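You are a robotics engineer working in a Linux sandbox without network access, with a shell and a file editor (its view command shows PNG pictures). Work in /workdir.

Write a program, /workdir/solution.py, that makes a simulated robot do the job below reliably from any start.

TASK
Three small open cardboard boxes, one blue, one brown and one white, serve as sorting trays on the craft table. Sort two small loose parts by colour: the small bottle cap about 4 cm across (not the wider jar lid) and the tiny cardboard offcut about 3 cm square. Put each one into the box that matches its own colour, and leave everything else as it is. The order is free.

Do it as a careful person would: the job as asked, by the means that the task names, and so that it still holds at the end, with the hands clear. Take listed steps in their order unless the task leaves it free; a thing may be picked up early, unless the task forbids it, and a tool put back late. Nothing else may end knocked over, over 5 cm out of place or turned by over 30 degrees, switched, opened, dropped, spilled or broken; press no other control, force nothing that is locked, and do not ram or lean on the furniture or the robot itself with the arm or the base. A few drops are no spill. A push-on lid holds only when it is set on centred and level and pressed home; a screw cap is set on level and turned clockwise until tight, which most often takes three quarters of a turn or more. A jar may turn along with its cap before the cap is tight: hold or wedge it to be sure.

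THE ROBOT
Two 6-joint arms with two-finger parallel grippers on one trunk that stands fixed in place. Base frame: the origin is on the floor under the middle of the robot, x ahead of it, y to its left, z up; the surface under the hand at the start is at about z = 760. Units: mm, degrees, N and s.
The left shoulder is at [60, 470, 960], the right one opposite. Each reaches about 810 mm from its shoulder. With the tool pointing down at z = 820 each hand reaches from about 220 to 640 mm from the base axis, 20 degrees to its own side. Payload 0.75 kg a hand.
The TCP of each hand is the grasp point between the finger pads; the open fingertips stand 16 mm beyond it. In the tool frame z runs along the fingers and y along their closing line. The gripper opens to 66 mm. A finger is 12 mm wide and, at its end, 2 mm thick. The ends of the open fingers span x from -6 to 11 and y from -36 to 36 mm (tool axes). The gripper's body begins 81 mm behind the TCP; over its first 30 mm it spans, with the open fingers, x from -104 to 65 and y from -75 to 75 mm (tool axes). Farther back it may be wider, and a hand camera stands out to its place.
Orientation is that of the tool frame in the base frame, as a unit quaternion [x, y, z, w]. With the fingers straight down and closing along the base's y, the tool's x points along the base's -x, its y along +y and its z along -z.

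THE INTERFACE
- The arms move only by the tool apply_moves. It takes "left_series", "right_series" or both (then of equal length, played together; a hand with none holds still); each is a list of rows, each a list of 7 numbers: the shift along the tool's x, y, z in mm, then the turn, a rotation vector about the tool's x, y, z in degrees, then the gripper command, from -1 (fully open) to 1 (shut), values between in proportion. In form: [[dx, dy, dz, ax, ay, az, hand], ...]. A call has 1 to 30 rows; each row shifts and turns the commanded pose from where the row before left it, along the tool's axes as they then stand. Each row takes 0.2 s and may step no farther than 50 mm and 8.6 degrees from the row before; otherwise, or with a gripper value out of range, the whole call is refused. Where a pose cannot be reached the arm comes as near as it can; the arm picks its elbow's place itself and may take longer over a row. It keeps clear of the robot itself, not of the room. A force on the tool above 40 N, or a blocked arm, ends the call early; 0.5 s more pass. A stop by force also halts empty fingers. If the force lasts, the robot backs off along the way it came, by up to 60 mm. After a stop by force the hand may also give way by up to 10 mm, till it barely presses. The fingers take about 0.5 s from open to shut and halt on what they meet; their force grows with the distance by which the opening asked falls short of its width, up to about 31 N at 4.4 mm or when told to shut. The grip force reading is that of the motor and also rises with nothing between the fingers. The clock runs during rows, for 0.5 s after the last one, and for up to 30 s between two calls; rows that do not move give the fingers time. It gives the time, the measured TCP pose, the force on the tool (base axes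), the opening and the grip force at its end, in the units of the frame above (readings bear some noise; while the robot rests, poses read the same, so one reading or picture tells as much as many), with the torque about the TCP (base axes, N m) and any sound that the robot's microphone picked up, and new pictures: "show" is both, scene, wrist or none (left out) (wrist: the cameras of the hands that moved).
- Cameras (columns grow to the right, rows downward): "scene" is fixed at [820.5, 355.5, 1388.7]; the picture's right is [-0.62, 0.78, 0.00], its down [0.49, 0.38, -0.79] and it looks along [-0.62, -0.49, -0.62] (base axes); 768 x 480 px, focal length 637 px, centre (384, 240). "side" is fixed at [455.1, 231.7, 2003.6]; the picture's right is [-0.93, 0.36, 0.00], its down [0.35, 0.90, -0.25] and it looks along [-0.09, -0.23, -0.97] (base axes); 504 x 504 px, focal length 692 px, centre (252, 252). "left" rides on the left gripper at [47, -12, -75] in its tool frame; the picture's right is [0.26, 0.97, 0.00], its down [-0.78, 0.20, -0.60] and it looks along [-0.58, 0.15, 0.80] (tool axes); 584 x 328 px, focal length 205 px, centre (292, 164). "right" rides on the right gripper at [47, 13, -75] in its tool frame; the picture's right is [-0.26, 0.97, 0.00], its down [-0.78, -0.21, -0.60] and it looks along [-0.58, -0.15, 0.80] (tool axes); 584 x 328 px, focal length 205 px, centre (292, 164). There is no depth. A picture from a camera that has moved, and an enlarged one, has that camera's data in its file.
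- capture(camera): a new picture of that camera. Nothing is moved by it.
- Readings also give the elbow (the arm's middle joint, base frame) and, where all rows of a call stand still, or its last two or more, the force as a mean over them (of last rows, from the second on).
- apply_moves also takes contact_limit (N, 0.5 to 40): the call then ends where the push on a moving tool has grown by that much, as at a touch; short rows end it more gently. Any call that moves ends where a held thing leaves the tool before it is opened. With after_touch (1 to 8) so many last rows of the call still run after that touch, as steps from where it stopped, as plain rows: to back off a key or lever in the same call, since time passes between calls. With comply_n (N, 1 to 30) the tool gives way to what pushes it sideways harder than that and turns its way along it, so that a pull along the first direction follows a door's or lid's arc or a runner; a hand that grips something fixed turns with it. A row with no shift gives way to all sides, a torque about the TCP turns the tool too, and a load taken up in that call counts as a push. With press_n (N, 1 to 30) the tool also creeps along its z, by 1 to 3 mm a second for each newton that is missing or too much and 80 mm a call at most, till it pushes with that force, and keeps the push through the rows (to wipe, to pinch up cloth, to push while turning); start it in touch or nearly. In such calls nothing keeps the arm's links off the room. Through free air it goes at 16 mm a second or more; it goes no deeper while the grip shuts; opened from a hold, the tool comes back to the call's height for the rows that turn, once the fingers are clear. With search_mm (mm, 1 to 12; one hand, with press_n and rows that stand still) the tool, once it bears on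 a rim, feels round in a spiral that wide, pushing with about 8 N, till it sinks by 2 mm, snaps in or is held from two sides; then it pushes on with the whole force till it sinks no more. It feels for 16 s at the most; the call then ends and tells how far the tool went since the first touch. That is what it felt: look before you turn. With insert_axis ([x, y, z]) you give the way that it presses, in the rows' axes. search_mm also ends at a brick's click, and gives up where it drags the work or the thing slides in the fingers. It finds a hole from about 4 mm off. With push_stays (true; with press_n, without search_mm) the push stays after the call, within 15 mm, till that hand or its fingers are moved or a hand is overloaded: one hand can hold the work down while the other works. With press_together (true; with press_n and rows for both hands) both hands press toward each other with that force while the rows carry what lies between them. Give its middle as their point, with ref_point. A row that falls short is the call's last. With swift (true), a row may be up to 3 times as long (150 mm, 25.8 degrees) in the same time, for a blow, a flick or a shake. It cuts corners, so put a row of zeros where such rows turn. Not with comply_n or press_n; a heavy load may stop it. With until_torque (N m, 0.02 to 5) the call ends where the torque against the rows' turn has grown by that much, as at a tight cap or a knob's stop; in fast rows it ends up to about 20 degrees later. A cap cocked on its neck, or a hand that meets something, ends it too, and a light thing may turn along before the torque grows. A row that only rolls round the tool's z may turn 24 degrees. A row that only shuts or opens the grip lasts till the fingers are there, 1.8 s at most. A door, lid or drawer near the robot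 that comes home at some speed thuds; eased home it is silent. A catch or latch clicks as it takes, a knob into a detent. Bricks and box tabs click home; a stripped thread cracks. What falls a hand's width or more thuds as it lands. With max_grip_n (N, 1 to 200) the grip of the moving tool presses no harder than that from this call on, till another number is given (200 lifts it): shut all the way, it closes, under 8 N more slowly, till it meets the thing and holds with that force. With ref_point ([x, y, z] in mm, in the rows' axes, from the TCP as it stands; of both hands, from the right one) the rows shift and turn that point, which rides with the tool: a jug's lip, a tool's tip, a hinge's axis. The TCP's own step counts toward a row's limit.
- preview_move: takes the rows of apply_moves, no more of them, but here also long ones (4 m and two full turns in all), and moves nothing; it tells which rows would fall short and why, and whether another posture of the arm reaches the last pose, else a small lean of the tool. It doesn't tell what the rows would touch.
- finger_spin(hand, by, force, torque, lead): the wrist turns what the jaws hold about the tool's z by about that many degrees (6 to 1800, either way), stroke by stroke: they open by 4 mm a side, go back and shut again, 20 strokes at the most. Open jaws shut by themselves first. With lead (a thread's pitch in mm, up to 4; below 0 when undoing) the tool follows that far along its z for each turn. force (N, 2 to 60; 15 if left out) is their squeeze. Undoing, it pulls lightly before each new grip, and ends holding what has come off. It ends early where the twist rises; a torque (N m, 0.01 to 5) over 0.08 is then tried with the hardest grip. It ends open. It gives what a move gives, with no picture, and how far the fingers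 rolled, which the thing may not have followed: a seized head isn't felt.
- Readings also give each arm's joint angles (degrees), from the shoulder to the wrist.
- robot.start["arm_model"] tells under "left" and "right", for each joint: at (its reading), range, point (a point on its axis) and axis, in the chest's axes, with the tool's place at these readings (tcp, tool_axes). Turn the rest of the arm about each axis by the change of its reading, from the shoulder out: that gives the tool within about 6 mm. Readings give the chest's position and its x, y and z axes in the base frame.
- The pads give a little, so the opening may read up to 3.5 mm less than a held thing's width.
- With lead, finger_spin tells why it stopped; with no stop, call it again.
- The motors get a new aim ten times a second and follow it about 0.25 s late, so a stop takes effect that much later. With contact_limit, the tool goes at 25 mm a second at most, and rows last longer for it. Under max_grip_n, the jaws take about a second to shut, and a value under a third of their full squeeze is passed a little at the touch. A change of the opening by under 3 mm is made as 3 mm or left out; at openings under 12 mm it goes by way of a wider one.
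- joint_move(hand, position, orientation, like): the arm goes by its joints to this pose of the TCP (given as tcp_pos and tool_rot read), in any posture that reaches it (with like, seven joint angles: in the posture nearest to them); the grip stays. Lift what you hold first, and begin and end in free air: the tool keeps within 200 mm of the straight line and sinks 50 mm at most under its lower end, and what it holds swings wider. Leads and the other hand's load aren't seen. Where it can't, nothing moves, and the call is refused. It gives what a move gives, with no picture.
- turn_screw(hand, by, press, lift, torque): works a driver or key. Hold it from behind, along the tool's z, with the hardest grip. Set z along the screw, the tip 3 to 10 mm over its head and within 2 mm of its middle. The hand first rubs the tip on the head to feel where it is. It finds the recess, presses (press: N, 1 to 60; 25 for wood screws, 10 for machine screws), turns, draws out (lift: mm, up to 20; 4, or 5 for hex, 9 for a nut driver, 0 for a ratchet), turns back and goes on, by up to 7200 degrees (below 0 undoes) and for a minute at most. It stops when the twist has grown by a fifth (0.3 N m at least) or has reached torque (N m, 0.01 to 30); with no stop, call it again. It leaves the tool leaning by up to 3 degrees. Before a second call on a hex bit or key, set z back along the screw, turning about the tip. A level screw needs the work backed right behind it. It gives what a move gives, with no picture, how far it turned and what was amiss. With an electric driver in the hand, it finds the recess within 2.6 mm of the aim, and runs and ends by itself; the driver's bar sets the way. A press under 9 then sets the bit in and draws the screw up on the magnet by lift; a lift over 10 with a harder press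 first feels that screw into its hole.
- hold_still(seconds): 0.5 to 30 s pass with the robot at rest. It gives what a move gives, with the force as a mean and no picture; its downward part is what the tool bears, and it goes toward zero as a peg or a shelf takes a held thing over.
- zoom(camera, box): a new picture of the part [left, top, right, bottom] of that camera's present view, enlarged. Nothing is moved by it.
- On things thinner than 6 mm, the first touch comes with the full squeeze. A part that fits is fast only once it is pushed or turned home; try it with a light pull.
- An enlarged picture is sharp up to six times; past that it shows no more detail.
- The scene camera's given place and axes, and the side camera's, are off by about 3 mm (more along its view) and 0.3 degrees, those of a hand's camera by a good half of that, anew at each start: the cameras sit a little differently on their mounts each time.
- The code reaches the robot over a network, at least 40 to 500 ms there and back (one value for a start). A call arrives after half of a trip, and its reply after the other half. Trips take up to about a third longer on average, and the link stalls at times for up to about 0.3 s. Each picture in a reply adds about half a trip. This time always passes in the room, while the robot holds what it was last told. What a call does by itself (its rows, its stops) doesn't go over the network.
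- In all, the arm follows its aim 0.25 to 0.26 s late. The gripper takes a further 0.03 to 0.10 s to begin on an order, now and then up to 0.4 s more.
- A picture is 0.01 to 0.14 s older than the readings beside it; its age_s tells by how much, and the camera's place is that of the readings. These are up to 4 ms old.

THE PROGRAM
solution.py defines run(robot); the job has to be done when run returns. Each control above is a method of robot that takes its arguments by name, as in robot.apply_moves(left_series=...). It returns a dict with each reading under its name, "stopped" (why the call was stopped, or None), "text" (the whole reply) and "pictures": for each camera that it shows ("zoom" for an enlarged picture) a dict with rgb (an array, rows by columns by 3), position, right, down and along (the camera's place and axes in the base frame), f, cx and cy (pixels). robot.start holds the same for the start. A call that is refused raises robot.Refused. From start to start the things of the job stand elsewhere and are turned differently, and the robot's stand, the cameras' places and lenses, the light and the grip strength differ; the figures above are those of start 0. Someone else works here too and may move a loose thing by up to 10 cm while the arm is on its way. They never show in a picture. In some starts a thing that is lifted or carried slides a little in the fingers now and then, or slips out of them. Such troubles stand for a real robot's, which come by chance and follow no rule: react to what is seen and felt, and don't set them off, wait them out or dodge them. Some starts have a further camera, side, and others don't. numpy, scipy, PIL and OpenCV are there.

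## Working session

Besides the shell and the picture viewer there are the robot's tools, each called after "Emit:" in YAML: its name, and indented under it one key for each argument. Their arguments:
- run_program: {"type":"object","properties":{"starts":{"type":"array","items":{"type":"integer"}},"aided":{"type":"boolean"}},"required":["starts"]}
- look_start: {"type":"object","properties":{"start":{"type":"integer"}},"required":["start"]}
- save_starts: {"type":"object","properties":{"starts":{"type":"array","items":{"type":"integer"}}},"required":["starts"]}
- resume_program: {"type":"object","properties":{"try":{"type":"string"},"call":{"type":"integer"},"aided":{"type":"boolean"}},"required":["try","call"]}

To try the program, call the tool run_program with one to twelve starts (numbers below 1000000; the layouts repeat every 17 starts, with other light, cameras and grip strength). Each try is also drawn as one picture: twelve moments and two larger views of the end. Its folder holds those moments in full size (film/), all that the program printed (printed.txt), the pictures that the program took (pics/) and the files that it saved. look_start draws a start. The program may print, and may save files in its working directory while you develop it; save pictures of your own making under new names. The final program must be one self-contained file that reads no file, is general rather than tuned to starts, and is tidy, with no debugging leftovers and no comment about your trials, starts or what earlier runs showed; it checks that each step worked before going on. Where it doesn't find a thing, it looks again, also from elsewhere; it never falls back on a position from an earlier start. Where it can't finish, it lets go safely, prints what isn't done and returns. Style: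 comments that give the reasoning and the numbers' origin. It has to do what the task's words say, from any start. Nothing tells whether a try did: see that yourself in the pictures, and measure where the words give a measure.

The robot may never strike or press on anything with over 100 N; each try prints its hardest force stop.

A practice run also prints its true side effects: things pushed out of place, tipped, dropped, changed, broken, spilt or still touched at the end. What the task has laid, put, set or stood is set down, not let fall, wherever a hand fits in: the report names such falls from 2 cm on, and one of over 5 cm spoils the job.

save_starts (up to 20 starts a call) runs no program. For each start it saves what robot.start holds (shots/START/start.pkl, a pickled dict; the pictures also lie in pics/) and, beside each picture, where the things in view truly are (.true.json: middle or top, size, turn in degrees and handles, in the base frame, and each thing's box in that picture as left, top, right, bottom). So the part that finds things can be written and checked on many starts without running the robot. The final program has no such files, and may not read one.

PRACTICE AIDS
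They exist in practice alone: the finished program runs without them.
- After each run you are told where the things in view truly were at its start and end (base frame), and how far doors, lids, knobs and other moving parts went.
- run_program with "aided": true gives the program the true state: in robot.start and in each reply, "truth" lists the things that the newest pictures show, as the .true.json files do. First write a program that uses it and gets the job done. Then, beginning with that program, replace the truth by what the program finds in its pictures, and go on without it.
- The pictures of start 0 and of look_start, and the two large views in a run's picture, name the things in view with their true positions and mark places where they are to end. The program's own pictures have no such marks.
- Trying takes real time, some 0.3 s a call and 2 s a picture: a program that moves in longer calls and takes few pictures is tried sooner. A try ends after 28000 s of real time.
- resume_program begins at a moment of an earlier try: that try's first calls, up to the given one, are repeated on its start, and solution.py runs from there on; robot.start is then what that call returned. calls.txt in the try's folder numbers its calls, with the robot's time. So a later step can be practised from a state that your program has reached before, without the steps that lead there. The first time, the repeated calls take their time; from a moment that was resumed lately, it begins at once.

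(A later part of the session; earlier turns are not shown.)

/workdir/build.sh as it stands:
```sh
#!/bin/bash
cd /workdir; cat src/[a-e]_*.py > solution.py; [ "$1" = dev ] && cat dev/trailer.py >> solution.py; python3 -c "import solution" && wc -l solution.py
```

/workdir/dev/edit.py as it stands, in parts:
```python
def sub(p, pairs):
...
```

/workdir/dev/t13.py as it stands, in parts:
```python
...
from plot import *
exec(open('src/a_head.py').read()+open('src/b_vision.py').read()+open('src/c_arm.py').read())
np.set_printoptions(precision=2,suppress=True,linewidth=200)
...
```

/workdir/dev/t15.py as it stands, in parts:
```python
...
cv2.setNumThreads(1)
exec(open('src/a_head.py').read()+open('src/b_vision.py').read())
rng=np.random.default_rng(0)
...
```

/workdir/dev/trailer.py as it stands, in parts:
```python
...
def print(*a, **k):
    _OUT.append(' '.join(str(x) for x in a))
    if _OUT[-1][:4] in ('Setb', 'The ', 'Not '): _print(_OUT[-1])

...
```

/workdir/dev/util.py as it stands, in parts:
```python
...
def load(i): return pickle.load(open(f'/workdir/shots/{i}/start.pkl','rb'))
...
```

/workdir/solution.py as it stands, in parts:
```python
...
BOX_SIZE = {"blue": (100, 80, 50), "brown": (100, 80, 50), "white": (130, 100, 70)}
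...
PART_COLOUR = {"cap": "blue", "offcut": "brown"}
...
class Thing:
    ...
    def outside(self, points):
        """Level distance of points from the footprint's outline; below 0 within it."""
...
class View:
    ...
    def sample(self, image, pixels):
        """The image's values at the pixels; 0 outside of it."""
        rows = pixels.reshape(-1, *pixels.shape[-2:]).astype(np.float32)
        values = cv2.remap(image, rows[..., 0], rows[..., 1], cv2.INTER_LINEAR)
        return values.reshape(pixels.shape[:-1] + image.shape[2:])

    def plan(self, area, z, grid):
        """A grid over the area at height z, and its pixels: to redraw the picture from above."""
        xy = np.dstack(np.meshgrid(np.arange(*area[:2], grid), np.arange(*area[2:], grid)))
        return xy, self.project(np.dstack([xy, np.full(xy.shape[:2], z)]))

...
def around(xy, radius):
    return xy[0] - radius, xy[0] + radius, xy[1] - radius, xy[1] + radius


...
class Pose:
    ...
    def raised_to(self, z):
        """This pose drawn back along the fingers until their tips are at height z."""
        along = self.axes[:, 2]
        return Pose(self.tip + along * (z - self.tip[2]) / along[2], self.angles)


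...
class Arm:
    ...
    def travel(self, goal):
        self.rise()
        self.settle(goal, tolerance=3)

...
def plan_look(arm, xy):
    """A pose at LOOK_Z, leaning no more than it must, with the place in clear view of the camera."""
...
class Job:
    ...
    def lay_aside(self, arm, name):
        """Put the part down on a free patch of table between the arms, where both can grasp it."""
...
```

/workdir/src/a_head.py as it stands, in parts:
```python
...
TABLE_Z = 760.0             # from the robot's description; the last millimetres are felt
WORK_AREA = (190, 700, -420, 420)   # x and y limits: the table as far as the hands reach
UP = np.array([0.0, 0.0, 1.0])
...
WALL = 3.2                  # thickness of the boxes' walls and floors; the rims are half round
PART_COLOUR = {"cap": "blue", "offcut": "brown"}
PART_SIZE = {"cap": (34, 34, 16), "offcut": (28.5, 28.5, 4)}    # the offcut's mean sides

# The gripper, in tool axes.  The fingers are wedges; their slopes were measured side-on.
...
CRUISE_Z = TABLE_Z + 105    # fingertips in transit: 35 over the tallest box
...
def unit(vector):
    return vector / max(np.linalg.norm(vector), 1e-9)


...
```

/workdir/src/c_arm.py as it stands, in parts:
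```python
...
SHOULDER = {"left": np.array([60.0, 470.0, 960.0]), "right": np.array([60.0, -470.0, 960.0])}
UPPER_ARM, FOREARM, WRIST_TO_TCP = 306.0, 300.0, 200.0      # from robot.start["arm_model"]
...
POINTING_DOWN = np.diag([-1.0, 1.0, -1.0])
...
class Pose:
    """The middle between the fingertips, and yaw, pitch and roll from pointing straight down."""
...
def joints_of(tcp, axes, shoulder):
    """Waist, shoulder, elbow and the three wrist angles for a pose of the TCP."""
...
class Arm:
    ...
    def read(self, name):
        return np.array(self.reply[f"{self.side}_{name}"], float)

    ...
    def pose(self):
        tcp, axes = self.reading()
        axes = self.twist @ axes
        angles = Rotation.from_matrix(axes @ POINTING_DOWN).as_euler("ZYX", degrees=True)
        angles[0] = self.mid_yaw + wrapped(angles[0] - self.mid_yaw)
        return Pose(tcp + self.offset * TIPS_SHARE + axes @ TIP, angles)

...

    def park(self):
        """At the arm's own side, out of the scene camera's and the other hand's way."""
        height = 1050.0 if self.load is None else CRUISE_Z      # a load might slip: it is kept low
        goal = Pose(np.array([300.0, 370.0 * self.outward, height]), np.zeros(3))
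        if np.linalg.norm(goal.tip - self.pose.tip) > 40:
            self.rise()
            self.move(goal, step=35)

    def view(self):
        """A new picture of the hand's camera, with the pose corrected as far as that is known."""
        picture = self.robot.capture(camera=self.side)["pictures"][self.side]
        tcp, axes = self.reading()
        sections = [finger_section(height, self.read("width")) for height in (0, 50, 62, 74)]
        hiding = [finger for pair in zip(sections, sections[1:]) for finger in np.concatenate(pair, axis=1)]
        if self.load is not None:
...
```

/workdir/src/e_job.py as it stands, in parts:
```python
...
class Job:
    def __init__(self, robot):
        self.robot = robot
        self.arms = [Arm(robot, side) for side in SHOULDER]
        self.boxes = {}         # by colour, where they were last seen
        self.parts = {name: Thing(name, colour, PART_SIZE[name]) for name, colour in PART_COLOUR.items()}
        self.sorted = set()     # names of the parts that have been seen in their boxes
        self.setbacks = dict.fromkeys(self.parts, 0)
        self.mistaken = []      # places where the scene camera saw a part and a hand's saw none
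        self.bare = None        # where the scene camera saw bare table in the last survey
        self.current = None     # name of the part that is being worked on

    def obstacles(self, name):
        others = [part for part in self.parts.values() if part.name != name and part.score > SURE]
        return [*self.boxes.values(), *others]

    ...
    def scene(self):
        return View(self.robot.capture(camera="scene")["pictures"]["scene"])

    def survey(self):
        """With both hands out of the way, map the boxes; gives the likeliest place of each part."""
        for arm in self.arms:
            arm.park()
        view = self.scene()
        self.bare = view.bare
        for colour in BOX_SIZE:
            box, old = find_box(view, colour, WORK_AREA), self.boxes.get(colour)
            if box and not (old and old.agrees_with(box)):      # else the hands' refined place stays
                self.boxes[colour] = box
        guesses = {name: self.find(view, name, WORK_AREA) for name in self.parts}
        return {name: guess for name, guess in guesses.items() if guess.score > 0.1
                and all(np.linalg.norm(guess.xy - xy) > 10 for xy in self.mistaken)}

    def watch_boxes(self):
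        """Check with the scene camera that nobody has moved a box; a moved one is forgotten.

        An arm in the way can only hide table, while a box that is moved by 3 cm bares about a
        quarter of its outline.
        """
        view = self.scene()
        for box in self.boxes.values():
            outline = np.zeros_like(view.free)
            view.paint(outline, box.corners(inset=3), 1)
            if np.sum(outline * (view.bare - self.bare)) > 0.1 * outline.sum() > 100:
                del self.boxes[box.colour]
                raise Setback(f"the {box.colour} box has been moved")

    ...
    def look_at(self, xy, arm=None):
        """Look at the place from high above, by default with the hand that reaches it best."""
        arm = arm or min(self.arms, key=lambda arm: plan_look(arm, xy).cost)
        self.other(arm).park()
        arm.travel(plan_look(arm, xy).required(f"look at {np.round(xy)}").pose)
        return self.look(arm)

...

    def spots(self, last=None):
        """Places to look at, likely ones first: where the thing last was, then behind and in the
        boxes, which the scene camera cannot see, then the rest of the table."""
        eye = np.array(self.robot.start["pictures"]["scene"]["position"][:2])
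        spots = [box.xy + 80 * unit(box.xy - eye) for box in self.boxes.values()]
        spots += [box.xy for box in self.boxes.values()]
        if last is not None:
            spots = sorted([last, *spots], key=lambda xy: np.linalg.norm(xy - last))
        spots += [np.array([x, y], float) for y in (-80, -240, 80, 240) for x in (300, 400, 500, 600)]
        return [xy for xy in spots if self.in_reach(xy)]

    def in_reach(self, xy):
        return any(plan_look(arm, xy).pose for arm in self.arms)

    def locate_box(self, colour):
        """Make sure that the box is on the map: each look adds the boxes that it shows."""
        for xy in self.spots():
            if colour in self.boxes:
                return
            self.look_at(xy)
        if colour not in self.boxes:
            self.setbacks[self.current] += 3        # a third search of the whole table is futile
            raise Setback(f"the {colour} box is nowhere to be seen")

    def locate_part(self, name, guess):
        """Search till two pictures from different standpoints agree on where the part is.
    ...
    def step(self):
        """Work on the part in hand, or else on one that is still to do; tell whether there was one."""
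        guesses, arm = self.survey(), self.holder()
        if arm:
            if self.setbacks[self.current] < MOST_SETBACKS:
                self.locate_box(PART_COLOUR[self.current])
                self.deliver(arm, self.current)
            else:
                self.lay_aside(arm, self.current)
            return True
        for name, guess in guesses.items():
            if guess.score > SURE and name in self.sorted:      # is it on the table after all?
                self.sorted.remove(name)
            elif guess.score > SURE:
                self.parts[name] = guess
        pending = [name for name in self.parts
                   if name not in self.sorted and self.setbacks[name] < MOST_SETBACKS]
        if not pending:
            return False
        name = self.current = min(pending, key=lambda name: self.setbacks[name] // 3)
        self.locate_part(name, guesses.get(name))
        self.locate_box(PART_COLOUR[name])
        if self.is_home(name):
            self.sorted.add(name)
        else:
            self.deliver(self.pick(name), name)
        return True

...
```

```bash
cd /workdir && cat > dev/t22.py <<'E'
import sys,glob; sys.path.insert(0,'dev')
from util import *
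exec(''.join(open(f).read() for f in sorted(glob.glob('src/[a-e]_*.py'))))
np.set_printoptions(precision=2,suppress=True,linewidth=200)
eyes=pickle.load(open('/tmp/eyes.pkl','rb'))
P=np.array([[x,y,770] for x in range(280,561,20) for y in range(-300,181,20)],float)
def hidden(eye,side,tip):
    sh=SHOULDER[side]; tcp=tip+UP*16; j=joints_of(tcp,POINTING_DOWN,sh)
    el=sh+Rotation.from_euler("ZY",j[:2],degrees=True).apply(UP*UPPER_ARM); wr=tcp+UP*200
    S=[(a+(b-a)*t,r) for a,b,r in((sh,el,40),(el,wr,35),(wr,tcp+UP*90,60),(tcp+UP*90,tip,45),(tcp+[-100,0,100],tcp+[-50,0,100],35)) for t in np.linspace(0,1,8)]
    h=np.zeros(len(P),bool)
    D=P-eye; D/=np.linalg.norm(D,axis=1,keepdims=True)
    for c,r in S:
        v=c-eye; h|=(np.linalg.norm(np.cross(D,v),axis=1)<r)&(D@v>0)
    return h.mean()
for s,e in sorted(eyes.items(),key=lambda kv:np.arctan2(kv[1][1],kv[1][0]-400)):
    for side in SHOULDER:
        o=np.sign(SHOULDER[side][1])
        C=[np.array([300,370*o,1050.]),np.array([130,290*o,1050.]),np.array([300,520*o,1050.])]
        H=[hidden(e,side,c) for c in C]
        A=[np.degrees(np.arccos(unit(c+UP*100-e)@unit(np.array([420,-40,760])-e))) for c in C]
        if H[0]>0 or A[0]<32: print(s,np.round(e),side,np.array(H),np.round(A))
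E
python3 dev/t22.py
```

```text
13 [ -96. -333. 1476.] right [0.   0.45 0.  ] [27. 12. 41.]
115 [-179. -400. 1347.] right [0.  0.5 0. ] [29. 13. 42.]
32 [ -95. -463. 1375.] right [0.02 0.77 0.15] [25.  5. 40.]
107 [ -10. -394. 1492.] right [0.05 0.86 0.  ] [23. 10. 40.]
102 [ 236. -600. 1355.] right [0.74 0.   1.  ] [ 5. 31. 21.]
4 [ 565. -547. 1442.] right [0. 0. 0.] [29. 39. 42.]
18 [ 667. -547. 1446.] right [0. 0. 0.] [31. 38. 43.]
117 [ 861. -746. 1502.] left [0. 0. 0.] [26. 26. 28.]
117 [ 861. -746. 1502.] right [0. 0. 0.] [24. 29. 31.]
23 [ 757. -454. 1806.] left [0. 0. 0.] [29. 29. 33.]
23 [ 757. -454. 1806.] right [0. 0. 0.] [22. 27. 30.]
112 [ 994. -473. 1667.] left [0. 0. 0.] [28. 28. 32.]
112 [ 994. -473. 1667.] right [0. 0. 0.] [25. 28. 32.]
114 [ 995. -420. 1699.] left [0. 0. 0.] [28. 28. 32.]
114 [ 995. -420. 1699.] right [0. 0. 0.] [25. 28. 32.]
135 [ 987. -403. 1669.] left [0. 0. 0.] [29. 29. 33.]
135 [ 987. -403. 1669.] right [0. 0. 0.] [26. 29. 34.]
10 [1013. -123. 1777.] left [0. 0. 0.] [29. 29. 35.]
10 [1013. -123. 1777.] right [0. 0. 0.] [26. 27. 32.]
1 [ 907.  404. 1361.] right [0. 0. 0.] [31. 31. 34.]
131 [ 870.  431. 1808.] left [0. 0. 0.] [25. 28. 33.]
131 [ 870.  431. 1808.] right [0. 0. 0.] [25. 26. 29.]
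121 [ 920.  564. 1719.] left [0. 0. 0.] [25. 28. 32.]
121 [ 920.  564. 1719.] right [0. 0. 0.] [24. 25. 27.]
133 [ 810.  469. 1302.] right [0. 0. 0.] [32. 32. 34.]
9 [ 884.  655. 1634.] left [0. 0. 0.] [24. 29. 32.]
9 [ 884.  655. 1634.] right [0. 0. 0.] [24. 25. 27.]
103 [ 772.  559. 1334.] right [0. 0. 0.] [30. 30. 31.]
11 [ 657.  539. 1382.] right [0. 0. 0.] [31. 33. 33.]
8 [ 657.  548. 1405.] right [0. 0. 0.] [31. 32. 33.]
109 [ 596.  615. 1315.] right [0. 0. 0.] [30. 32. 31.]
218 [ 419.  649. 1346.] left [0. 0. 0.] [20. 37. 31.]
218 [ 419.  649. 1346.] right [0. 0. 0.] [30. 33. 31.]
104 [ 318.  680. 1405.] left [0.46 0.   0.78] [ 9. 29. 19.]
104 [ 318.  680. 1405.] right [0. 0. 0.] [29. 32. 31.]
214 [ 313.  653. 1330.] left [0.47 0.   0.94] [11. 34. 17.]
214 [ 313.  653. 1330.] right [0. 0. 0.] [30. 33. 32.]
1003 [ 286.  527. 1454.] left [0.9 0.  0. ] [13. 31. 38.]
5 [-167.  526. 1381.] left [0.   0.79 0.09] [25.  7. 38.]
5 [-167.  526. 1381.] right [0. 0. 0.] [29. 32. 33.]
208 [ -88.  382. 1506.] left [0.   0.39 0.  ] [27. 13. 42.]
208 [ -88.  382. 1506.] right [0. 0. 0.] [31. 33. 36.]
101 [-109.  374. 1471.] left [0.   0.33 0.  ] [29. 13. 43.]
```

```bash
cd /workdir && grep -h "Setback\|SOUND\|STOP" runs/*/dev.txt | sed 's/[0-9]\+//g' | sort | uniq -c | sort -rn | head -20; python3 - <<'E'
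import sys; sys.path.insert(0,'dev')
from edit import sub
sub('src/c_arm.py',[(('    def park(self):','        if np.linalg.norm(goal.tip - self.pose.tip) > 40:'),'''    def park(self):
        """Wait at the arm's own side, out of the other hand's way.

        A load is kept low, as it might slip.  An empty hand is drawn in over the stand where it
        would be within 18 degrees of the scene camera's line of sight to the table.
        """
        goal = Pose(np.array([300.0, 370.0 * self.outward, 1050.0]), np.zeros(3))
        eye = np.array(self.robot.start["pictures"]["scene"]["position"])
        middle = np.array([np.mean(WORK_AREA[:2]), np.mean(WORK_AREA[2:]), TABLE_Z])
        if self.load is not None:
            goal.tip[2] = CRUISE_Z
        elif unit(goal.tip + 100 * UP - eye) @ unit(middle - eye) > np.cos(np.radians(18)):
            goal.tip[:2] = 130, 290 * self.outward
''')])
E
sed -i 's/np.array(\[420,-40,760\])/np.array([445,0,760])/; s/A\[0\]<32/A[0]<24/' dev/t22.py; python3 dev/t22.py
```

```text
      9 Setback: the cap is not where it was seen
      7 Setback: the blue box has been moved
      5 Setback -  stopped in row  (left hand): the held thing left the tool; the commanded pose is now the measured one .
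      5    STOP  stopped in row  (left hand): the held thing left the tool; the commanded pose is now the measured one
      4 Setback: the fingers met something beside the offcut
      2 Setback: the fingers missed the offcut
      2 Setback: the blue box is not under the hand
      2 Setback: a box has been moved
      2    STOP  stopped in row  (left hand): the force on the tool passed its limit at  N (the readings are from after the stop); the commanded pose is now the measured one
      1 Setback: the brown box is not under the hand
      1 Setback: the brown box has been moved
      1 Setback: stopped in row  (right hand): the force on the tool passed its limit at  N (the readings are from after the stop); the commanded pose is now the measured one
      1 Setback: stopped in row  (left hand): the force on the tool passed its limit at  N (the readings are from after the stop); the commanded pose is now the measured one
      1 Setback -  stopped in row  (left hand): the force on the tool passed its limit at  N (the readings are from after the stop); the commanded pose is now the measured one .
      1    STOP  stopped in row  (right hand): the force on the tool passed its limit at  N (the readings are from after the stop); the commanded pose is now the measured one
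32 [ -95. -463. 1375.] right [0.02 0.77 0.15] [25.  3. 41.]
107 [ -10. -394. 1492.] right [0.05 0.86 0.  ] [24. 13. 41.]
102 [ 236. -600. 1355.] right [0.74 0.   1.  ] [ 4. 32. 23.]
218 [ 419.  649. 1346.] left [0. 0. 0.] [22. 39. 32.]
104 [ 318.  680. 1405.] left [0.46 0.   0.78] [11. 31. 18.]
214 [ 313.  653. 1330.] left [0.47 0.   0.94] [14. 36. 17.]
1003 [ 286.  527. 1454.] left [0.9 0.  0. ] [13. 32. 36.]
5 [-167.  526. 1381.] left [0.   0.79 0.09] [23.  6. 35.]
```

```bash
cd /workdir && cat > dev/faults.py <<'E'


# ======== DEV ONLY: fault injection
_done = set()
def _drop(arm):
    k = f"{arm.side}_series"
    arm.robot.apply_moves(**{k: [[0] * 6 + [-0.6]] * 3})
    arm.reply = arm.robot.apply_moves(**{k: [[0] * 6 + [1]] * 8})
_deliver = Job.deliver
def _faulty(self, arm, name):
    if name not in _done:
        _done.add(name)
        mode = FAULTS[name]
        print('Setb FAULT', name, mode)
        if mode in BOX_SIZE:        # into a box, at a random place
            box = self.boxes[mode]
            rng = np.random.default_rng(int(abs(box.xy[0]) * 1000))
            xy = box.xy + rng.uniform(-15, 15, 2)
            arm.travel(plan_look(arm, xy).pose.raised_to(CRUISE_Z) if False else Pose(np.array([*xy, CRUISE_Z - 10]), plan_look(arm, xy).pose.angles))
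            _drop(arm)
        elif mode == 'here':
            _drop(arm)
        elif mode == 'half':
            box = self.boxes[PART_COLOUR[name]]
            xy = arm.pose.tip[:2]
            while box.outside(xy) > 12: xy = xy + unit(box.xy - xy)
            arm.travel(Pose(np.array([*xy, CRUISE_Z]), arm.pose.angles))
            _drop(arm)
        elif mode == 'relay':
            return self.lay_aside(arm, name)
    return _deliver(self, arm, name)
Job.deliver = _faulty
E
./build.sh dev; cat dev/faults.py >> solution.py; echo "FAULTS = {'cap': 'white', 'offcut': 'blue'}" >> solution.py; python3 -c "import solution"
```

```text
1273 solution.py
```

Emit:
run_program:
  starts: [102,104,221]
  aided: true

```text
start 102: the program crashed; ended at 47 s after 25 calls; force stops 0; side effects: glue bottle/cap is still touched; picture: runs/014_start102/film.png
truly, at the start (base frame, mm): lid middle [370.0, -150.0, 768.0], turned -90.0 degrees; blue cardboard box middle [543.0, -20.0, 785.0], turned -86.0 degrees; cardboard offcut middle [401.0, 4.0, 762.0], turned 73.0 degrees; brown cardboard box middle [496.0, 107.0, 785.0], turned -105.0 degrees; white cardboard box middle [470.0, -300.0, 795.0], turned -90.0 degrees; lid middle [585.0, 335.0, 767.0], turned -90.0 degrees; ribbed cardboard piece middle [662.0, -33.0, 766.0], turned -165.0 degrees; smooth cardboard piece middle [654.0, -59.0, 762.0], turned 179.0 degrees
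truly, at the end (base frame, mm): lid middle [368.0, -149.0, 867.0], turned -90.0 degrees; blue cardboard box middle [543.0, -20.0, 785.0], turned -86.0 degrees; cardboard offcut middle [401.0, 4.0, 762.0], turned 73.0 degrees; brown cardboard box middle [496.0, 107.0, 785.0], turned -105.0 degrees; white cardboard box middle [470.0, -300.0, 795.0], turned -90.0 degrees; smooth cardboard piece middle [654.0, -59.0, 762.0], turned 179.0 degrees; ribbed cardboard piece middle [662.0, -33.0, 766.0], turned -165.0 degrees; white cardboard drawer middle [657.0, -425.0, 787.0], slid to 0.0 (shut 0.0, open 82.0); lid middle [585.0, 335.0, 767.0], turned -90.0 degrees; narrow card strip middle [555.0, 480.0, 761.0], turned -87.0 degrees
truly, parts that move: blue cardboard drawer slides from 0 (shut) to 82 (open) mm: 0 at the start, 0 to 0 on the way, 0 at the end; white cardboard drawer slides from 0 (shut) to 82 (open) mm: 0 at the start, 0 to 0 on the way, 0 at the end
Setb FAULT cap white
Traceback (most recent call last):
  File "solution.py", line 1271, in run
    _run(_Proxy(robot))
    ~~~~^^^^^^^^^^^^^^^
  File "solution.py", line 1208, in run
    worked = attempt(job.step)
  File "solution.py", line 1202, in attempt
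    return action()
  File "solution.py", line 1172, in step
    self.deliver(self.pick(name), name)
    ~~~~~~~~~~~~^^^^^^^^^^^^^^^^^^^^^^^
  File "solution.py", line 1289, in _faulty
    box = self.boxes[mode]
          ~~~~~~~~~~^^^^^^
KeyError: 'white'

start 104: the program ran to its end; ended at 339 s after 156 calls; force stops 0; side effects: none; picture: runs/014_start104/film.png
truly, at the start (base frame, mm): lid middle [320.0, -50.0, 768.0], turned -90.0 degrees; blue cardboard box middle [481.0, -50.0, 785.0], turned -69.0 degrees; cardboard offcut middle [295.0, 64.0, 762.0], turned 133.0 degrees; brown cardboard box middle [470.0, 157.0, 785.0], turned 157.0 degrees; white cardboard box middle [420.0, -200.0, 795.0], turned -90.0 degrees; blue cardboard drawer middle [607.0, -326.0, 852.0], slid to 0.0 (shut 0.0, open 82.0); smooth cardboard piece middle [604.0, 41.0, 762.0], turned 179.0 degrees; ribbed cardboard piece middle [612.0, 67.0, 766.0], turned -165.0 degrees; white cardboard drawer middle [607.0, -326.0, 787.0], slid to 0.0 (shut 0.0, open 82.0)
truly, at the end (base frame, mm): lid middle [478.0, -49.0, 772.0], turned 113.0 degrees; blue cardboard box middle [481.0, -50.0, 785.0], turned -69.0 degrees; cardboard offcut middle [474.0, -48.0, 782.0], turned 88.0 degrees; brown cardboard box middle [391.0, 198.0, 785.0], turned 158.0 degrees; white cardboard box middle [420.0, -200.0, 795.0], turned -90.0 degrees; blue cardboard drawer middle [607.0, -326.0, 852.0], slid to 0.0 (shut 0.0, open 82.0); yellow cardboard drawer middle [607.0, -415.0, 852.0], slid to 0.0 (shut 0.0, open 82.0); red cardboard drawer middle [607.0, -505.0, 852.0], slid to 0.0 (shut 0.0, open 82.0); cardboard drawer organiser middle [615.0, -415.0, 829.0],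 turned -90.0 degrees; white cardboard drawer middle [607.0, -326.0, 787.0], slid to 0.0 (shut 0.0, open 82.0); green cardboard drawer middle [607.0, -415.0, 787.0], slid to 0.0 (shut 0.0, open 82.0); brown cardboard drawer middle [607.0, -505.0, 787.0], slid to 0.0 (shut 0.0, open 82.0)
truly, parts that move: blue cardboard drawer slides from 0 (shut) to 82 (open) mm: 0 at the start, 0 to 0 on the way, 0 at the end; white cardboard drawer slides from 0 (shut) to 82 (open) mm: 0 at the start, 0 to 0 on the way, 0 at the end; yellow cardboard drawer slides from 0 (shut) to 82 (open) mm: 0 at the start, 0 to 0 on the way, 0 at the end; red cardboard drawer slides from 0 (shut) to 82 (open) mm: 0 at the start, 0 to 0 on the way, 0 at the end; green cardboard drawer slides from 0 (shut) to 82 (open) mm: 0 at the start, 0 to 0 on the way, 0 at the end; brown cardboard drawer slides from 0 (shut) to 82 (open) mm: 0 at the start, 0 to 0 on the way, 0 at the end
Setb FAULT cap white
Setback: the cap has slipped out
Setb FAULT offcut blue
Setback: the offcut has slipped out
Setback: there is no way to grasp the offcut
Setback: there is no way to grasp the offcut
Setback: there is no way to grasp the offcut
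Setback: there is no way to grasp the offcut
Setback: there is no way to grasp the offcut
Setback: there is no way to grasp the offcut
Setback: there is no way to grasp the offcut
The cap is in the blue box.
Not done: the offcut has not been seen in the brown box.

start 221: the program crashed; ended at 46 s after 25 calls; force stops 0; side effects: glue bottle/cap is still touched; picture: runs/014_start221/film.png
truly, at the start (base frame, mm): lid middle [370.0, -150.0, 768.0], turned -90.0 degrees; blue cardboard box middle [543.0, -20.0, 785.0], turned -86.0 degrees; cardboard offcut middle [401.0, 4.0, 762.0], turned 73.0 degrees; brown cardboard box middle [496.0, 107.0, 785.0], turned -105.0 degrees; white cardboard box middle [470.0, -300.0, 795.0], turned -90.0 degrees; lid middle [585.0, 335.0, 767.0], turned -90.0 degrees; ribbed cardboard piece middle [662.0, -33.0, 766.0], turned -165.0 degrees; smooth cardboard piece middle [654.0, -59.0, 762.0], turned 179.0 degrees
truly, at the end (base frame, mm): lid middle [368.0, -150.0, 865.0], turned -90.0 degrees; blue cardboard box middle [543.0, -20.0, 785.0], turned -86.0 degrees; cardboard offcut middle [401.0, 4.0, 762.0], turned 73.0 degrees; brown cardboard box middle [496.0, 107.0, 785.0], turned -105.0 degrees; white cardboard box middle [470.0, -300.0, 795.0], turned -90.0 degrees; smooth cardboard piece middle [654.0, -59.0, 762.0], turned 179.0 degrees; ribbed cardboard piece middle [662.0, -33.0, 766.0], turned -165.0 degrees; narrow card strip middle [527.0, 474.0, 761.0], turned -94.0 degrees; white cardboard drawer middle [657.0, -426.0, 787.0], slid to 0.0 (shut 0.0, open 82.0); lid middle [585.0, 335.0, 767.0], turned -90.0 degrees; narrow card strip middle [555.0, 480.0, 761.0],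 turned -87.0 degrees
truly, parts that move: blue cardboard drawer slides from 0 (shut) to 82 (open) mm: 0 at the start, 0 to 0 on the way, 0 at the end; white cardboard drawer slides from 0 (shut) to 82 (open) mm: 0 at the start, 0 to 0 on the way, 0 at the end
Setb FAULT cap white
Traceback (most recent call last):
  File "solution.py", line 1271, in run
    _run(_Proxy(robot))
    ~~~~^^^^^^^^^^^^^^^
  File "solution.py", line 1208, in run
    worked = attempt(job.step)
  File "solution.py", line 1202, in attempt
    return action()
  File "solution.py", line 1172, in step
    self.deliver(self.pick(name), name)
    ~~~~~~~~~~~~^^^^^^^^^^^^^^^^^^^^^^^
  File "solution.py", line 1289, in _faulty
    box = self.boxes[mode]
          ~~~~~~~~~~^^^^^^
KeyError: 'white'
```

```bash
cd /workdir && grep -v "^  mv" runs/014_start221/dev.txt | cut -c1-200 | head -24; cat dev/ov.py | head -30; python3 - <<'E'
import pickle,cv2,numpy as np,glob
ims=[]
for d in ('runs/014_start221','runs/014_start102'):
    L=[(k['camera'],r['pictures'][k['camera']]['rgb'][...,::-1].copy()) for n,k,r in pickle.load(open(d+'/log.pkl','rb')) if n=='capture']
    ims+= [cv2.resize(L[0][1],(584,328))]+[im for c,im in L if c!='scene'][:2]
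cv2.imwrite('/tmp/a.png',np.vstack([np.hstack(ims[i:i+3]) for i in (0,3)]))
E
```

```text
search_table view cap/bl [ 366.8 -147.5] 0.0 s0.75 0.1s
search_table view off/br [399.2   5.5] 69.0 s0.75 0.8s
SURVEY ['box/bl [541.1 -18.8] 94.1 s0.91', 'box/br [492.9 108.6] 74.0 s0.75', 'cap/bl [ 366.8 -147.5] 0.0 s0.75', 'off/br [399.2   5.5] 69.0 s0.75'] 7.8s
LOOK#5 [0. 0. 0.] [0. 0. 0.] sd[2.5 2.5 4. ] [] 1.2s
search_table view cap/bl [ 369.  -154.8] 0.0 s0.83 0.0s
plan_release left plan [547.1  -3.8 774.1][-85.9 -32.    8. ] o41 c45.5 0.4s
plan_release right plan [550.1  -0.8 773.1][  4.1 -24.   16. ] o41 c14.6 0.6s
plan_grasp left plan [ 369.  -154.8  765. ][-60. -40.   0.] o58 c7.8 0.1s
plan_grasp right plan [ 369.  -154.8  765. ][0. 0. 0.] o58 c0.0 0.0s
LOOK#7 [ 1.8  0.5 -2.5] [ 0.5  1.9 -0.6] sd[0.9 0.9 0.9] ['box/bl [541.  -18.9] 94.2 s1.00', 'box/br [493.  108.5] 74.1 s0.64'] 1.2s
plan_grasp right plan [ 369.  -154.8  765. ][0. 0. 0.] o58 c1.0 0.0s
LOOK#9 [ 1.8  0.5 -2.5] [ 0.5  1.9 -0.6] sd[0.9 0.9 0.9] [] 1.1s
search_table view cap/bl [ 368.  -148.5] 0.0 s0.87 0.0s
plan_grasp right plan [ 368.  -148.5  765. ][0. 0. 0.] o58 c0.0 0.0s
OPEN 58.0 58.1
WATCH 0.9s
LOOK#14 [ 1.8  0.5 -2.5] [ 0.5  1.9 -0.6] sd[0.9 0.9 0.9] [] 1.0s
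search_table view cap/bl [ 368.2 -149. ] 0.0 s0.85 0.0s
WATCH 0.7s
LOOK#17 [ 1.8  0.5 -2.5] [ 0.5  1.9 -0.6] sd[0.9 0.9 0.9] [] 1.0s
search_table view cap/bl [ 368.5 -149.5] 0.0 s0.84 0.0s
LOWER False [ 370.1 -148.2  765.4][ 0.  -0.2  0.4] goal [ 368.5 -149.5  765. ][0. 0. 0.]
SHUT 32.9 13.9 [ 370.6 -149.   764.8][ 0.3 -0.5  0. ]
Setb FAULT cap white
"""overlay the map's boxes on the hand views of a run: ov.py RUN OUT n n n"""
import sys,pickle,glob; sys.path.insert(0,'dev')
from util import *
exec(''.join(open(f).read() for f in sorted(glob.glob('src/[a-e]_*.py'))))
L=pickle.load(open(sys.argv[1]+'/log.pkl','rb')); want=[int(a) for a in sys.argv[3:]]
ims=[]; pic=None
for n,k,r in L:
    if n=='capture' and k['camera']!='scene': pic=r['pictures'][k['camera']]
    if n=='view' and (not want or k['n'] in want):
        v=View(pic); v.position=k['position']; v.axes=k['axes']
        S=1.5
        im=cv2.resize(pic['rgb'],None,fx=S,fy=S,interpolation=cv2.INTER_CUBIC)
        fr=cv2.resize(k['free'].astype(np.uint8),None,fx=S,fy=S,interpolation=cv2.INTER_NEAREST)
        im=(255*(im/255.)**0.7).astype(np.uint8)
        cs,_=cv2.findContours(fr,cv2.RETR_LIST,cv2.CHAIN_APPROX_SIMPLE); cv2.drawContours(im,cs,-1,(255,0,0),1)
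        for c,b in k['boxes'].items():
            b.pop('in_sight',0); b=Thing(**b); pcs,_=box_edges(b,v.position)
            for a,e in (v.project(pcs)+0.5)*S-0.5:
                if np.abs(a).max()<3000 and np.abs(e).max()<3000: cv2.line(im,tuple((a*16).astype(int)),tuple(((a+e)*8).astype(int)),(0,255,0),1,cv2.LINE_AA,4)
        cv2.putText(im,f"#{k['n']} {k['side']}",(5,20),0,0.6,(255,255,0),2); ims.append(im)
while len(ims)%2: ims.append(ims[0]*0)
cv2.imwrite(sys.argv[2],np.vstack([np.hstack(ims[i:i+2]) for i in range(0,len(ims),2)])[...,::-1])
```

View /tmp/a.png

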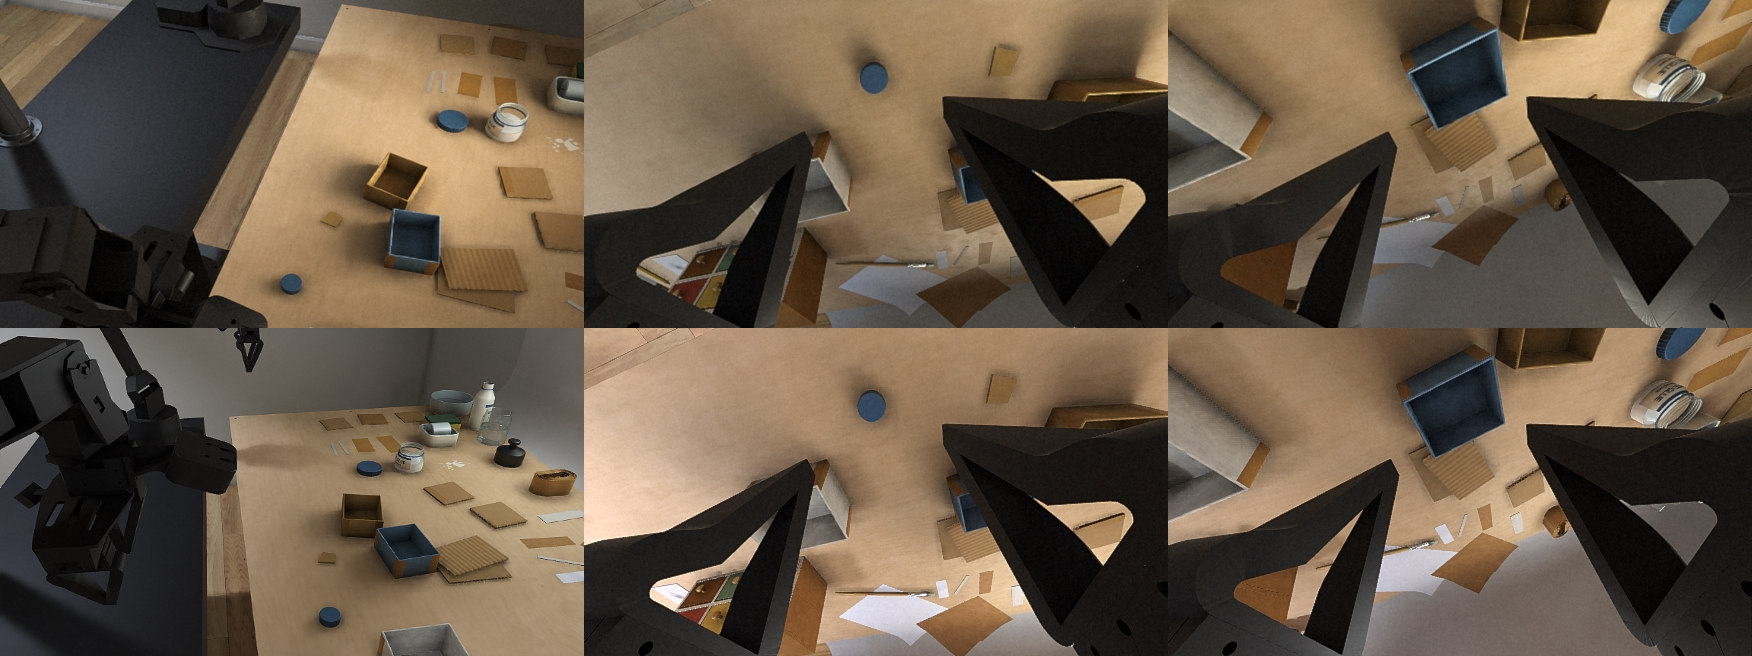

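```bash
cd /workdir && python3 - <<'E'
import sys; sys.path.insert(0,'dev')
from edit import sub
sub('src/a_head.py',[('''PART_COLOUR = {"cap": "blue", "offcut": "brown"}
PART_SIZE = {"cap": (34, 34, 16), "offcut": (28.5, 28.5, 4)}    # the offcut's mean sides
''','''PART_SIZE = {"offcut": (28.5, 28.5, 4), "cap": (34, 34, 16)}    # the offcut's mean sides
# The flat offcut goes first: should the cap then slip onto it, it can still be grasped.
PART_COLOUR = {"offcut": "brown", "cap": "blue"}
''')])
sub('src/e_job.py',[('''        self.bare = None        # where the scene camera saw bare table in the last survey
''','''        self.overview = None    # the scene camera's picture of the last survey
'''),
('''        view = self.scene()
        self.bare = view.bare
''','''        view = self.overview = self.scene()
'''),
('(view.bare - self.bare)','(view.bare - self.overview.bare)'),
(('    def spots(self, last=None):','    def in_reach(self, xy):'),'''    def spots(self, last=None):
        """Places to look at, likely ones first: where the thing last was, behind and in the boxes,
        then the whole table, beginning where the scene camera has seen the least of it."""
        view = self.overview
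        spots = [box.xy + 80 * unit(box.xy - view.position[:2]) for box in self.boxes.values()]
        spots += [box.xy for box in self.boxes.values()]
        if last is not None:
            spots = sorted([last, *spots], key=lambda xy: np.linalg.norm(xy - last))
        spots += sorted(np.array(list(product(range(300, 601, 100), range(-240, 241, 160))), float),
                        key=lambda xy: view.sample(view.bare, view.plan(around(xy, 80), TABLE_Z, 8)[1]).sum())
        return [xy for xy in spots if self.in_reach(xy)]

'''),
(('    def locate_box(self, colour):','        if colour not in self.boxes:\n            self.setbacks'),'''    def locate_boxes(self, colour):
        """Complete the map with the box of this colour, and with the others, which are obstacles."""
        for xy in self.spots():
            if len(self.boxes) == len(BOX_SIZE):
                return
            self.look_at(xy)        # each look adds the boxes that it shows
'''),
('self.locate_box(PART_COLOUR[self.current])','self.locate_boxes(PART_COLOUR[self.current])'),
('''        self.locate_part(name, guesses.get(name))
        self.locate_box(PART_COLOUR[name])
''','''        self.locate_boxes(PART_COLOUR[name])
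        self.locate_part(name, guesses.get(name))
''')])
E
grep -n "self.bare" dev/*.py | head; ./build.sh dev; cat dev/faults.py >> solution.py; echo "FAULTS = {'cap': 'white', 'offcut': 'blue'}" >> solution.py; python3 -c "import solution"
```

```text
1274 solution.py
```

Emit:
run_program:
  starts: [102,104,222]
  aided: true

```text
start 102: the program ran to its end; ended at 466 s after 224 calls; force stops 0; side effects: none; picture: runs/015_start102/film.png
truly, at the start (base frame, mm): lid middle [370.0, -150.0, 768.0], turned -90.0 degrees; blue cardboard box middle [543.0, -20.0, 785.0], turned -86.0 degrees; cardboard offcut middle [401.0, 4.0, 762.0], turned 73.0 degrees; brown cardboard box middle [496.0, 107.0, 785.0], turned -105.0 degrees; white cardboard box middle [470.0, -300.0, 795.0], turned -90.0 degrees; lid middle [585.0, 335.0, 767.0], turned -90.0 degrees; ribbed cardboard piece middle [662.0, -33.0, 766.0], turned -165.0 degrees; smooth cardboard piece middle [654.0, -59.0, 762.0], turned 179.0 degrees
truly, at the end (base frame, mm): lid middle [551.0, -18.0, 775.0], turned -46.0 degrees; blue cardboard box middle [534.0, -28.0, 785.0], turned -86.0 degrees; cardboard offcut middle [536.0, -17.0, 766.0], turned 91.0 degrees; brown cardboard box middle [496.0, 107.0, 785.0], turned -105.0 degrees; narrow card strip middle [527.0, 474.0, 761.0], turned -94.0 degrees; lid middle [585.0, 335.0, 767.0], turned -90.0 degrees; narrow card strip middle [555.0, 480.0, 761.0], turned -87.0 degrees; white cardboard box middle [474.0, -290.0, 795.0], turned -97.0 degrees
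truly, parts that move: blue cardboard drawer slides from 0 (shut) to 82 (open) mm: 0 at the start, 0 to 0 on the way, 0 at the end; white cardboard drawer slides from 0 (shut) to 82 (open) mm: 0 at the start, 0 to 0 on the way, 0 at the end; yellow cardboard drawer slides from 0 (shut) to 82 (open) mm: 0 at the start, 0 to 0 on the way, 0 at the end; moistener roller turns from 0 (shut) to 360 (open) degrees: -0 at the start, -0 to -0 on the way, -0 at the end; green cardboard drawer slides from 0 (shut) to 82 (open) mm: 0 at the start, 0 to 0 on the way, 0 at the end; brown cardboard drawer slides from 0 (shut) to 82 (open) mm: 0 at the start, 0 to 0 on the way, 0 at the end; red cardboard drawer slides from 0 (shut) to 82 (open) mm: 0 at the start, 0 to 0 on the way, 0 at the end
Setb FAULT offcut blue
Setback: the offcut has slipped out
Setback: there is no way to grasp the offcut
Setback: there is no way to grasp the offcut
Setb FAULT cap white
Setback: the cap has slipped out
Setback: there is no way to grasp the offcut
Setback: there is no way to grasp the offcut
Setback: there is no way to grasp the offcut
Setback: there is no way to grasp the offcut
Setback: there is no way to grasp the offcut
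Not done: the offcut has not been seen in the brown box.
The cap is in the blue box.

start 104: the program ran to its end; ended at 428 s after 188 calls; force stops 0; side effects: none; picture: runs/015_start104/film.png
truly, at the start (base frame, mm): lid middle [320.0, -50.0, 768.0], turned -90.0 degrees; blue cardboard box middle [481.0, -50.0, 785.0], turned -69.0 degrees; cardboard offcut middle [295.0, 64.0, 762.0], turned 133.0 degrees; brown cardboard box middle [470.0, 157.0, 785.0], turned 157.0 degrees; white cardboard box middle [420.0, -200.0, 795.0], turned -90.0 degrees; blue cardboard drawer middle [607.0, -326.0, 852.0], slid to 0.0 (shut 0.0, open 82.0); smooth cardboard piece middle [604.0, 41.0, 762.0], turned 179.0 degrees; ribbed cardboard piece middle [612.0, 67.0, 766.0], turned -165.0 degrees; white cardboard drawer middle [607.0, -326.0, 787.0], slid to 0.0 (shut 0.0, open 82.0)
truly, at the end (base frame, mm): lid middle [481.0, -50.0, 774.0], turned 110.0 degrees; blue cardboard box middle [480.0, -51.0, 785.0], turned -69.0 degrees; cardboard offcut middle [459.0, -35.0, 766.0], turned -99.0 degrees; brown cardboard box middle [470.0, 157.0, 785.0], turned 157.0 degrees; white cardboard box middle [419.0, -196.0, 795.0], turned -91.0 degrees; blue cardboard drawer middle [607.0, -326.0, 852.0], slid to 0.0 (shut 0.0, open 82.0); yellow cardboard drawer middle [607.0, -415.0, 852.0], slid to 0.0 (shut 0.0, open 82.0); red cardboard drawer middle [607.0, -505.0, 852.0], slid to 0.0 (shut 0.0, open 82.0); cardboard drawer organiser middle [615.0, -415.0, 829.0], turned -90.0 degrees; white cardboard drawer middle [607.0, -326.0, 787.0], slid to 0.0 (shut 0.0, open 82.0); green cardboard drawer middle [607.0, -415.0, 787.0], slid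 to 0.0 (shut 0.0, open 82.0); brown cardboard drawer middle [607.0, -505.0, 787.0], slid to 0.0 (shut 0.0, open 82.0)
truly, parts that move: blue cardboard drawer slides from 0 (shut) to 82 (open) mm: 0 at the start, 0 to 0 on the way, 0 at the end; white cardboard drawer slides from 0 (shut) to 82 (open) mm: 0 at the start, 0 to 0 on the way, 0 at the end; yellow cardboard drawer slides from 0 (shut) to 82 (open) mm: 0 at the start, 0 to 0 on the way, 0 at the end; red cardboard drawer slides from 0 (shut) to 82 (open) mm: 0 at the start, 0 to 0 on the way, 0 at the end; green cardboard drawer slides from 0 (shut) to 82 (open) mm: 0 at the start, 0 to 0 on the way, 0 at the end; brown cardboard drawer slides from 0 (shut) to 82 (open) mm: 0 at the start, 0 to 0 on the way, 0 at the end
Setb FAULT offcut blue
Setback: the offcut has slipped out
Setback: there is no way to grasp the offcut
Setback: there is no way to grasp the offcut
Setb FAULT cap white
Setback: the cap has slipped out
Setback: there is no way to grasp the offcut
Setback: there is no way to grasp the offcut
Setback: there is no way to grasp the offcut
Setback: there is no way to grasp the offcut
Setback: there is no way to grasp the offcut
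Not done: the offcut has not been seen in the brown box.
The cap is in the blue box.

start 222: the program ran to its end; ended at 293 s after 161 calls; force stops 0; side effects: none; picture: runs/015_start222/film.png
truly, at the start (base frame, mm): lid middle [320.0, -100.0, 768.0], turned -90.0 degrees; blue cardboard box middle [537.0, -152.0, 785.0], turned 103.0 degrees; cardboard offcut middle [424.0, -25.0, 762.0], turned -99.0 degrees; brown cardboard box middle [433.0, 166.0, 785.0], turned -88.0 degrees; white cardboard box middle [420.0, -250.0, 795.0], turned -90.0 degrees; ribbed cardboard piece middle [612.0, 17.0, 766.0], turned -165.0 degrees; smooth cardboard piece middle [604.0, -9.0, 762.0], turned 179.0 degrees; lid middle [535.0, 385.0, 767.0], turned -90.0 degrees; blue cardboard drawer middle [607.0, -375.0, 852.0], slid to 0.0 (shut 0.0, open 82.0)
truly, at the end (base frame, mm): lid middle [538.0, -149.0, 772.0], turned 114.0 degrees; blue cardboard box middle [545.0, -148.0, 785.0], turned 103.0 degrees; cardboard offcut middle [445.0, 163.0, 766.0], turned -171.0 degrees; brown cardboard box middle [433.0, 168.0, 785.0], turned -88.0 degrees; white cardboard box middle [422.0, -249.0, 795.0], turned -91.0 degrees; blue cardboard drawer middle [607.0, -375.0, 852.0], slid to 0.0 (shut 0.0, open 82.0); yellow cardboard drawer middle [607.0, -465.0, 852.0], slid to 0.0 (shut 0.0, open 82.0); lid middle [535.0, 385.0, 767.0], turned -90.0 degrees; narrow card strip middle [477.0, 524.0, 761.0], turned -94.0 degrees; cardboard drawer organiser middle [615.0, -465.0, 829.0], turned -90.0 degrees; narrow card strip middle [505.0, 530.0, 761.0], turned -87.0 degrees; red cardboard drawer middle [607.0, -555.0, 852.0], slid to 0.0 (shut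 0.0, open 82.0); white cardboard drawer middle [607.0, -375.0, 787.0], slid to 0.0 (shut 0.0, open 82.0); green cardboard drawer middle [607.0, -465.0, 787.0], slid to 0.0 (shut 0.0, open 82.0); glue jar middle [640.0, 385.0, 794.0], turned -90.0 degrees
truly, parts that move: blue cardboard drawer slides from 0 (shut) to 82 (open) mm: 0 at the start, 0 to 0 on the way, 0 at the end; yellow cardboard drawer slides from 0 (shut) to 82 (open) mm: 0 at the start, 0 to 0 on the way, 0 at the end; white cardboard drawer slides from 0 (shut) to 82 (open) mm: 0 at the start, 0 to 0 on the way, 0 at the end; red cardboard drawer slides from 0 (shut) to 82 (open) mm: 0 at the start, 0 to 0 on the way, 0 at the end; green cardboard drawer slides from 0 (shut) to 82 (open) mm: 0 at the start, 0 to 0 on the way, 0 at the end; brown cardboard drawer slides from 0 (shut) to 82 (open) mm: 0 at the start, 0 to 0 on the way, 0 at the end
Setb FAULT offcut blue
Setback: the left hand does not get to [ 536. -141.  855.]
Setb FAULT cap white
Setback: the cap has slipped out
The offcut is in the brown box.
The cap is in the blue box.
```

```bash
cd /workdir && grep -v "^  mv" runs/015_start102/dev.txt | cut -c1-190 | awk '/FAULT cap/{f=1} f' | head -48
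```

```text
Setb FAULT cap white
   SOUND heard thud
plan_release right plan [546.8   0.  774.2][184.6  24.  -12. ] o40 c13.4 0.7s
Setback: the cap has slipped out
OPEN 66.0 65.5
search_table view off/br [696.8 223. ] 0.0 s0.05 0.9s
search_table view cap/bl [570.8 351. ] 0.0 s0.34 0.1s
SURVEY ['box/bl [540.8 -15. ] 94.6 s0.88', 'box/br [494.1 111.6] 75.1 s0.64', 'box/wh [ 467.8 -285.8] 90.6 s1.00', 'cap/bl [570.8 351. ] 0.0 s0.34'] 7.8s
LOOK#101 [ 2.6  0.6 -2.4] [ 1.2  3.7 -2.4] sd[0.6 0.8 0.6] ['box/bl [541.3 -13.8] 94.5 s0.88', 'box/br [493.8 112.2] 75.1 s1.00', 'box/wh [ 467.5 -289.4] 90.7 s0.94'] 1.1s
search_table view cap/bl [508.7 -24.1] 0.0 s0.00 0.0s
search_floor view cap/bl [508.7 -24.1] 0.0 s0.00 0.0s
search_floor view cap/bl [508.7 -24.1] 0.0 s0.00 0.0s
search_floor view cap/bl [508.7 -24.1] 0.0 s0.00 0.1s
LOOK#106 [ 2.5  0.6 -2.4] [ 0.6  4.1 -1.1] sd[0.6 0.7 0.6] ['box/bl [541.5 -14.1] 94.4 s0.96', 'box/br [493.7 112.4] 75.0 s0.79'] 0.7s
search_table view cap/bl [508.7 -24.1] 0.0 s0.00 0.0s
search_floor view cap/bl [535.5  -8.1] 0.0 s0.44 0.0s
search_floor view cap/bl [508.7 -24.1] 0.0 s0.00 0.0s
LOOK#110 [-0.4  1.7 -0.6] [-2.2  8.7 -1.5] sd[0.6 0.6 0.6] ['box/bl [541.2 -14.5] 94.4 s0.81', 'box/br [493.9 112.4] 75.0 s1.00'] 0.6s
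search_table view cap/bl [508.7 -24.1] 0.0 s0.00 0.0s
search_floor view cap/bl [534.2  -1.5] 0.0 s0.12 0.0s
search_floor view cap/bl [508.7 -24.1] 0.0 s0.00 0.0s
LOOK#113 [-0.4  1.7 -0.6] [-2.2  8.7 -1.5] sd[0.6 0.6 0.6] [] 0.6s
search_table view cap/bl [581.8 362. ] 0.0 s0.01 0.1s
LOOK#115 [-0.3  1.7 -0.6] [-2.2  8.  -1.6] sd[0.6 0.7 0.6] ['box/bl [540.9 -14.6] 94.4 s1.00', 'box/br [494.2 112.6] 75.1 s0.90'] 0.7s
search_table view cap/bl [508.7 -24.1] 0.0 s0.00 0.0s
search_floor view cap/bl [508.7 -24.1] 0.0 s0.00 0.0s
search_floor view cap/bl [508.7 -24.1] 0.0 s0.00 0.0s
LOOK#117 [-0.4  1.6 -0.6] [-3.   7.7 -0.7] sd[0.6 0.6 0.6] ['box/bl [541.1 -14.5] 94.5 s0.94', 'box/br [494.1 112.6] 75.0 s1.00'] 0.8s
search_table view cap/bl [508.7 -24.1] 0.0 s0.00 0.0s
search_floor view cap/bl [535.1   0.5] 0.0 s0.31 0.0s
search_floor view cap/bl [508.7 -24.1] 0.0 s0.00 0.0s
LOOK#121 [ 1.8  0.5 -2.7] [ 1.   5.9 -1.6] sd[0.5 0.7 0.6] ['box/bl [540.7 -12.4] 94.3 s0.88', 'box/wh [ 467.8 -292.1] 90.3 s0.94'] 0.7s
search_table view cap/bl [508.7 -24.1] 0.0 s0.00 0.0s
search_floor view cap/bl [536.7 -11.4] 0.0 s0.43 0.0s
search_floor view cap/bl [ 460.3 -269.6] 0.0 s1.00 0.0s
LOOK#123 [ 1.8  0.5 -2.7] [ 0.6  6.6 -0.8] sd[0.7 0.7 0.6] ['box/wh [ 467.8 -292.2] 90.2 s0.76'] 0.6s
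search_table view cap/bl [508.7 -24.1] 0.0 s0.00 0.0s
search_floor view cap/bl [ 461.3 -268.7] 0.0 s1.00 0.1s
plan_release left plan [546.7   2.6 774.1][-85.7 -32.    8. ] o41 c45.2 0.4s
plan_release right plan [549.7   5.6 773.1][  4.3 -24.   16. ] o41 c15.0 0.6s
plan_grasp left plan None o0 c60.0 0.1s
plan_grasp right plan [ 461.3 -268.7  768.2][-30.  12.   0.] o42 c32.4 0.6s
plan_grasp right plan [ 461.3 -268.7  768.2][-30.  12.   0.] o42 c32.4 0.6s
LOOK#125 [ 1.7  0.4 -2.7] [-0.4  6.2 -1.3] sd[0.7 0.8 0.7] ['box/wh [ 468.  -292.1] 90.4 s1.00'] 0.8s
search_table view cap/bl [ 461.3 -268.7] 0.0 s0.00 0.0s
search_floor view cap/bl [ 460.5 -269.6] 0.0 s1.00 0.1s
plan_grasp right plan [ 460.5 -269.6  768.2][-30.  12.   0.] o46 c30.4 1.0s
OPEN 46.0 47.5
```

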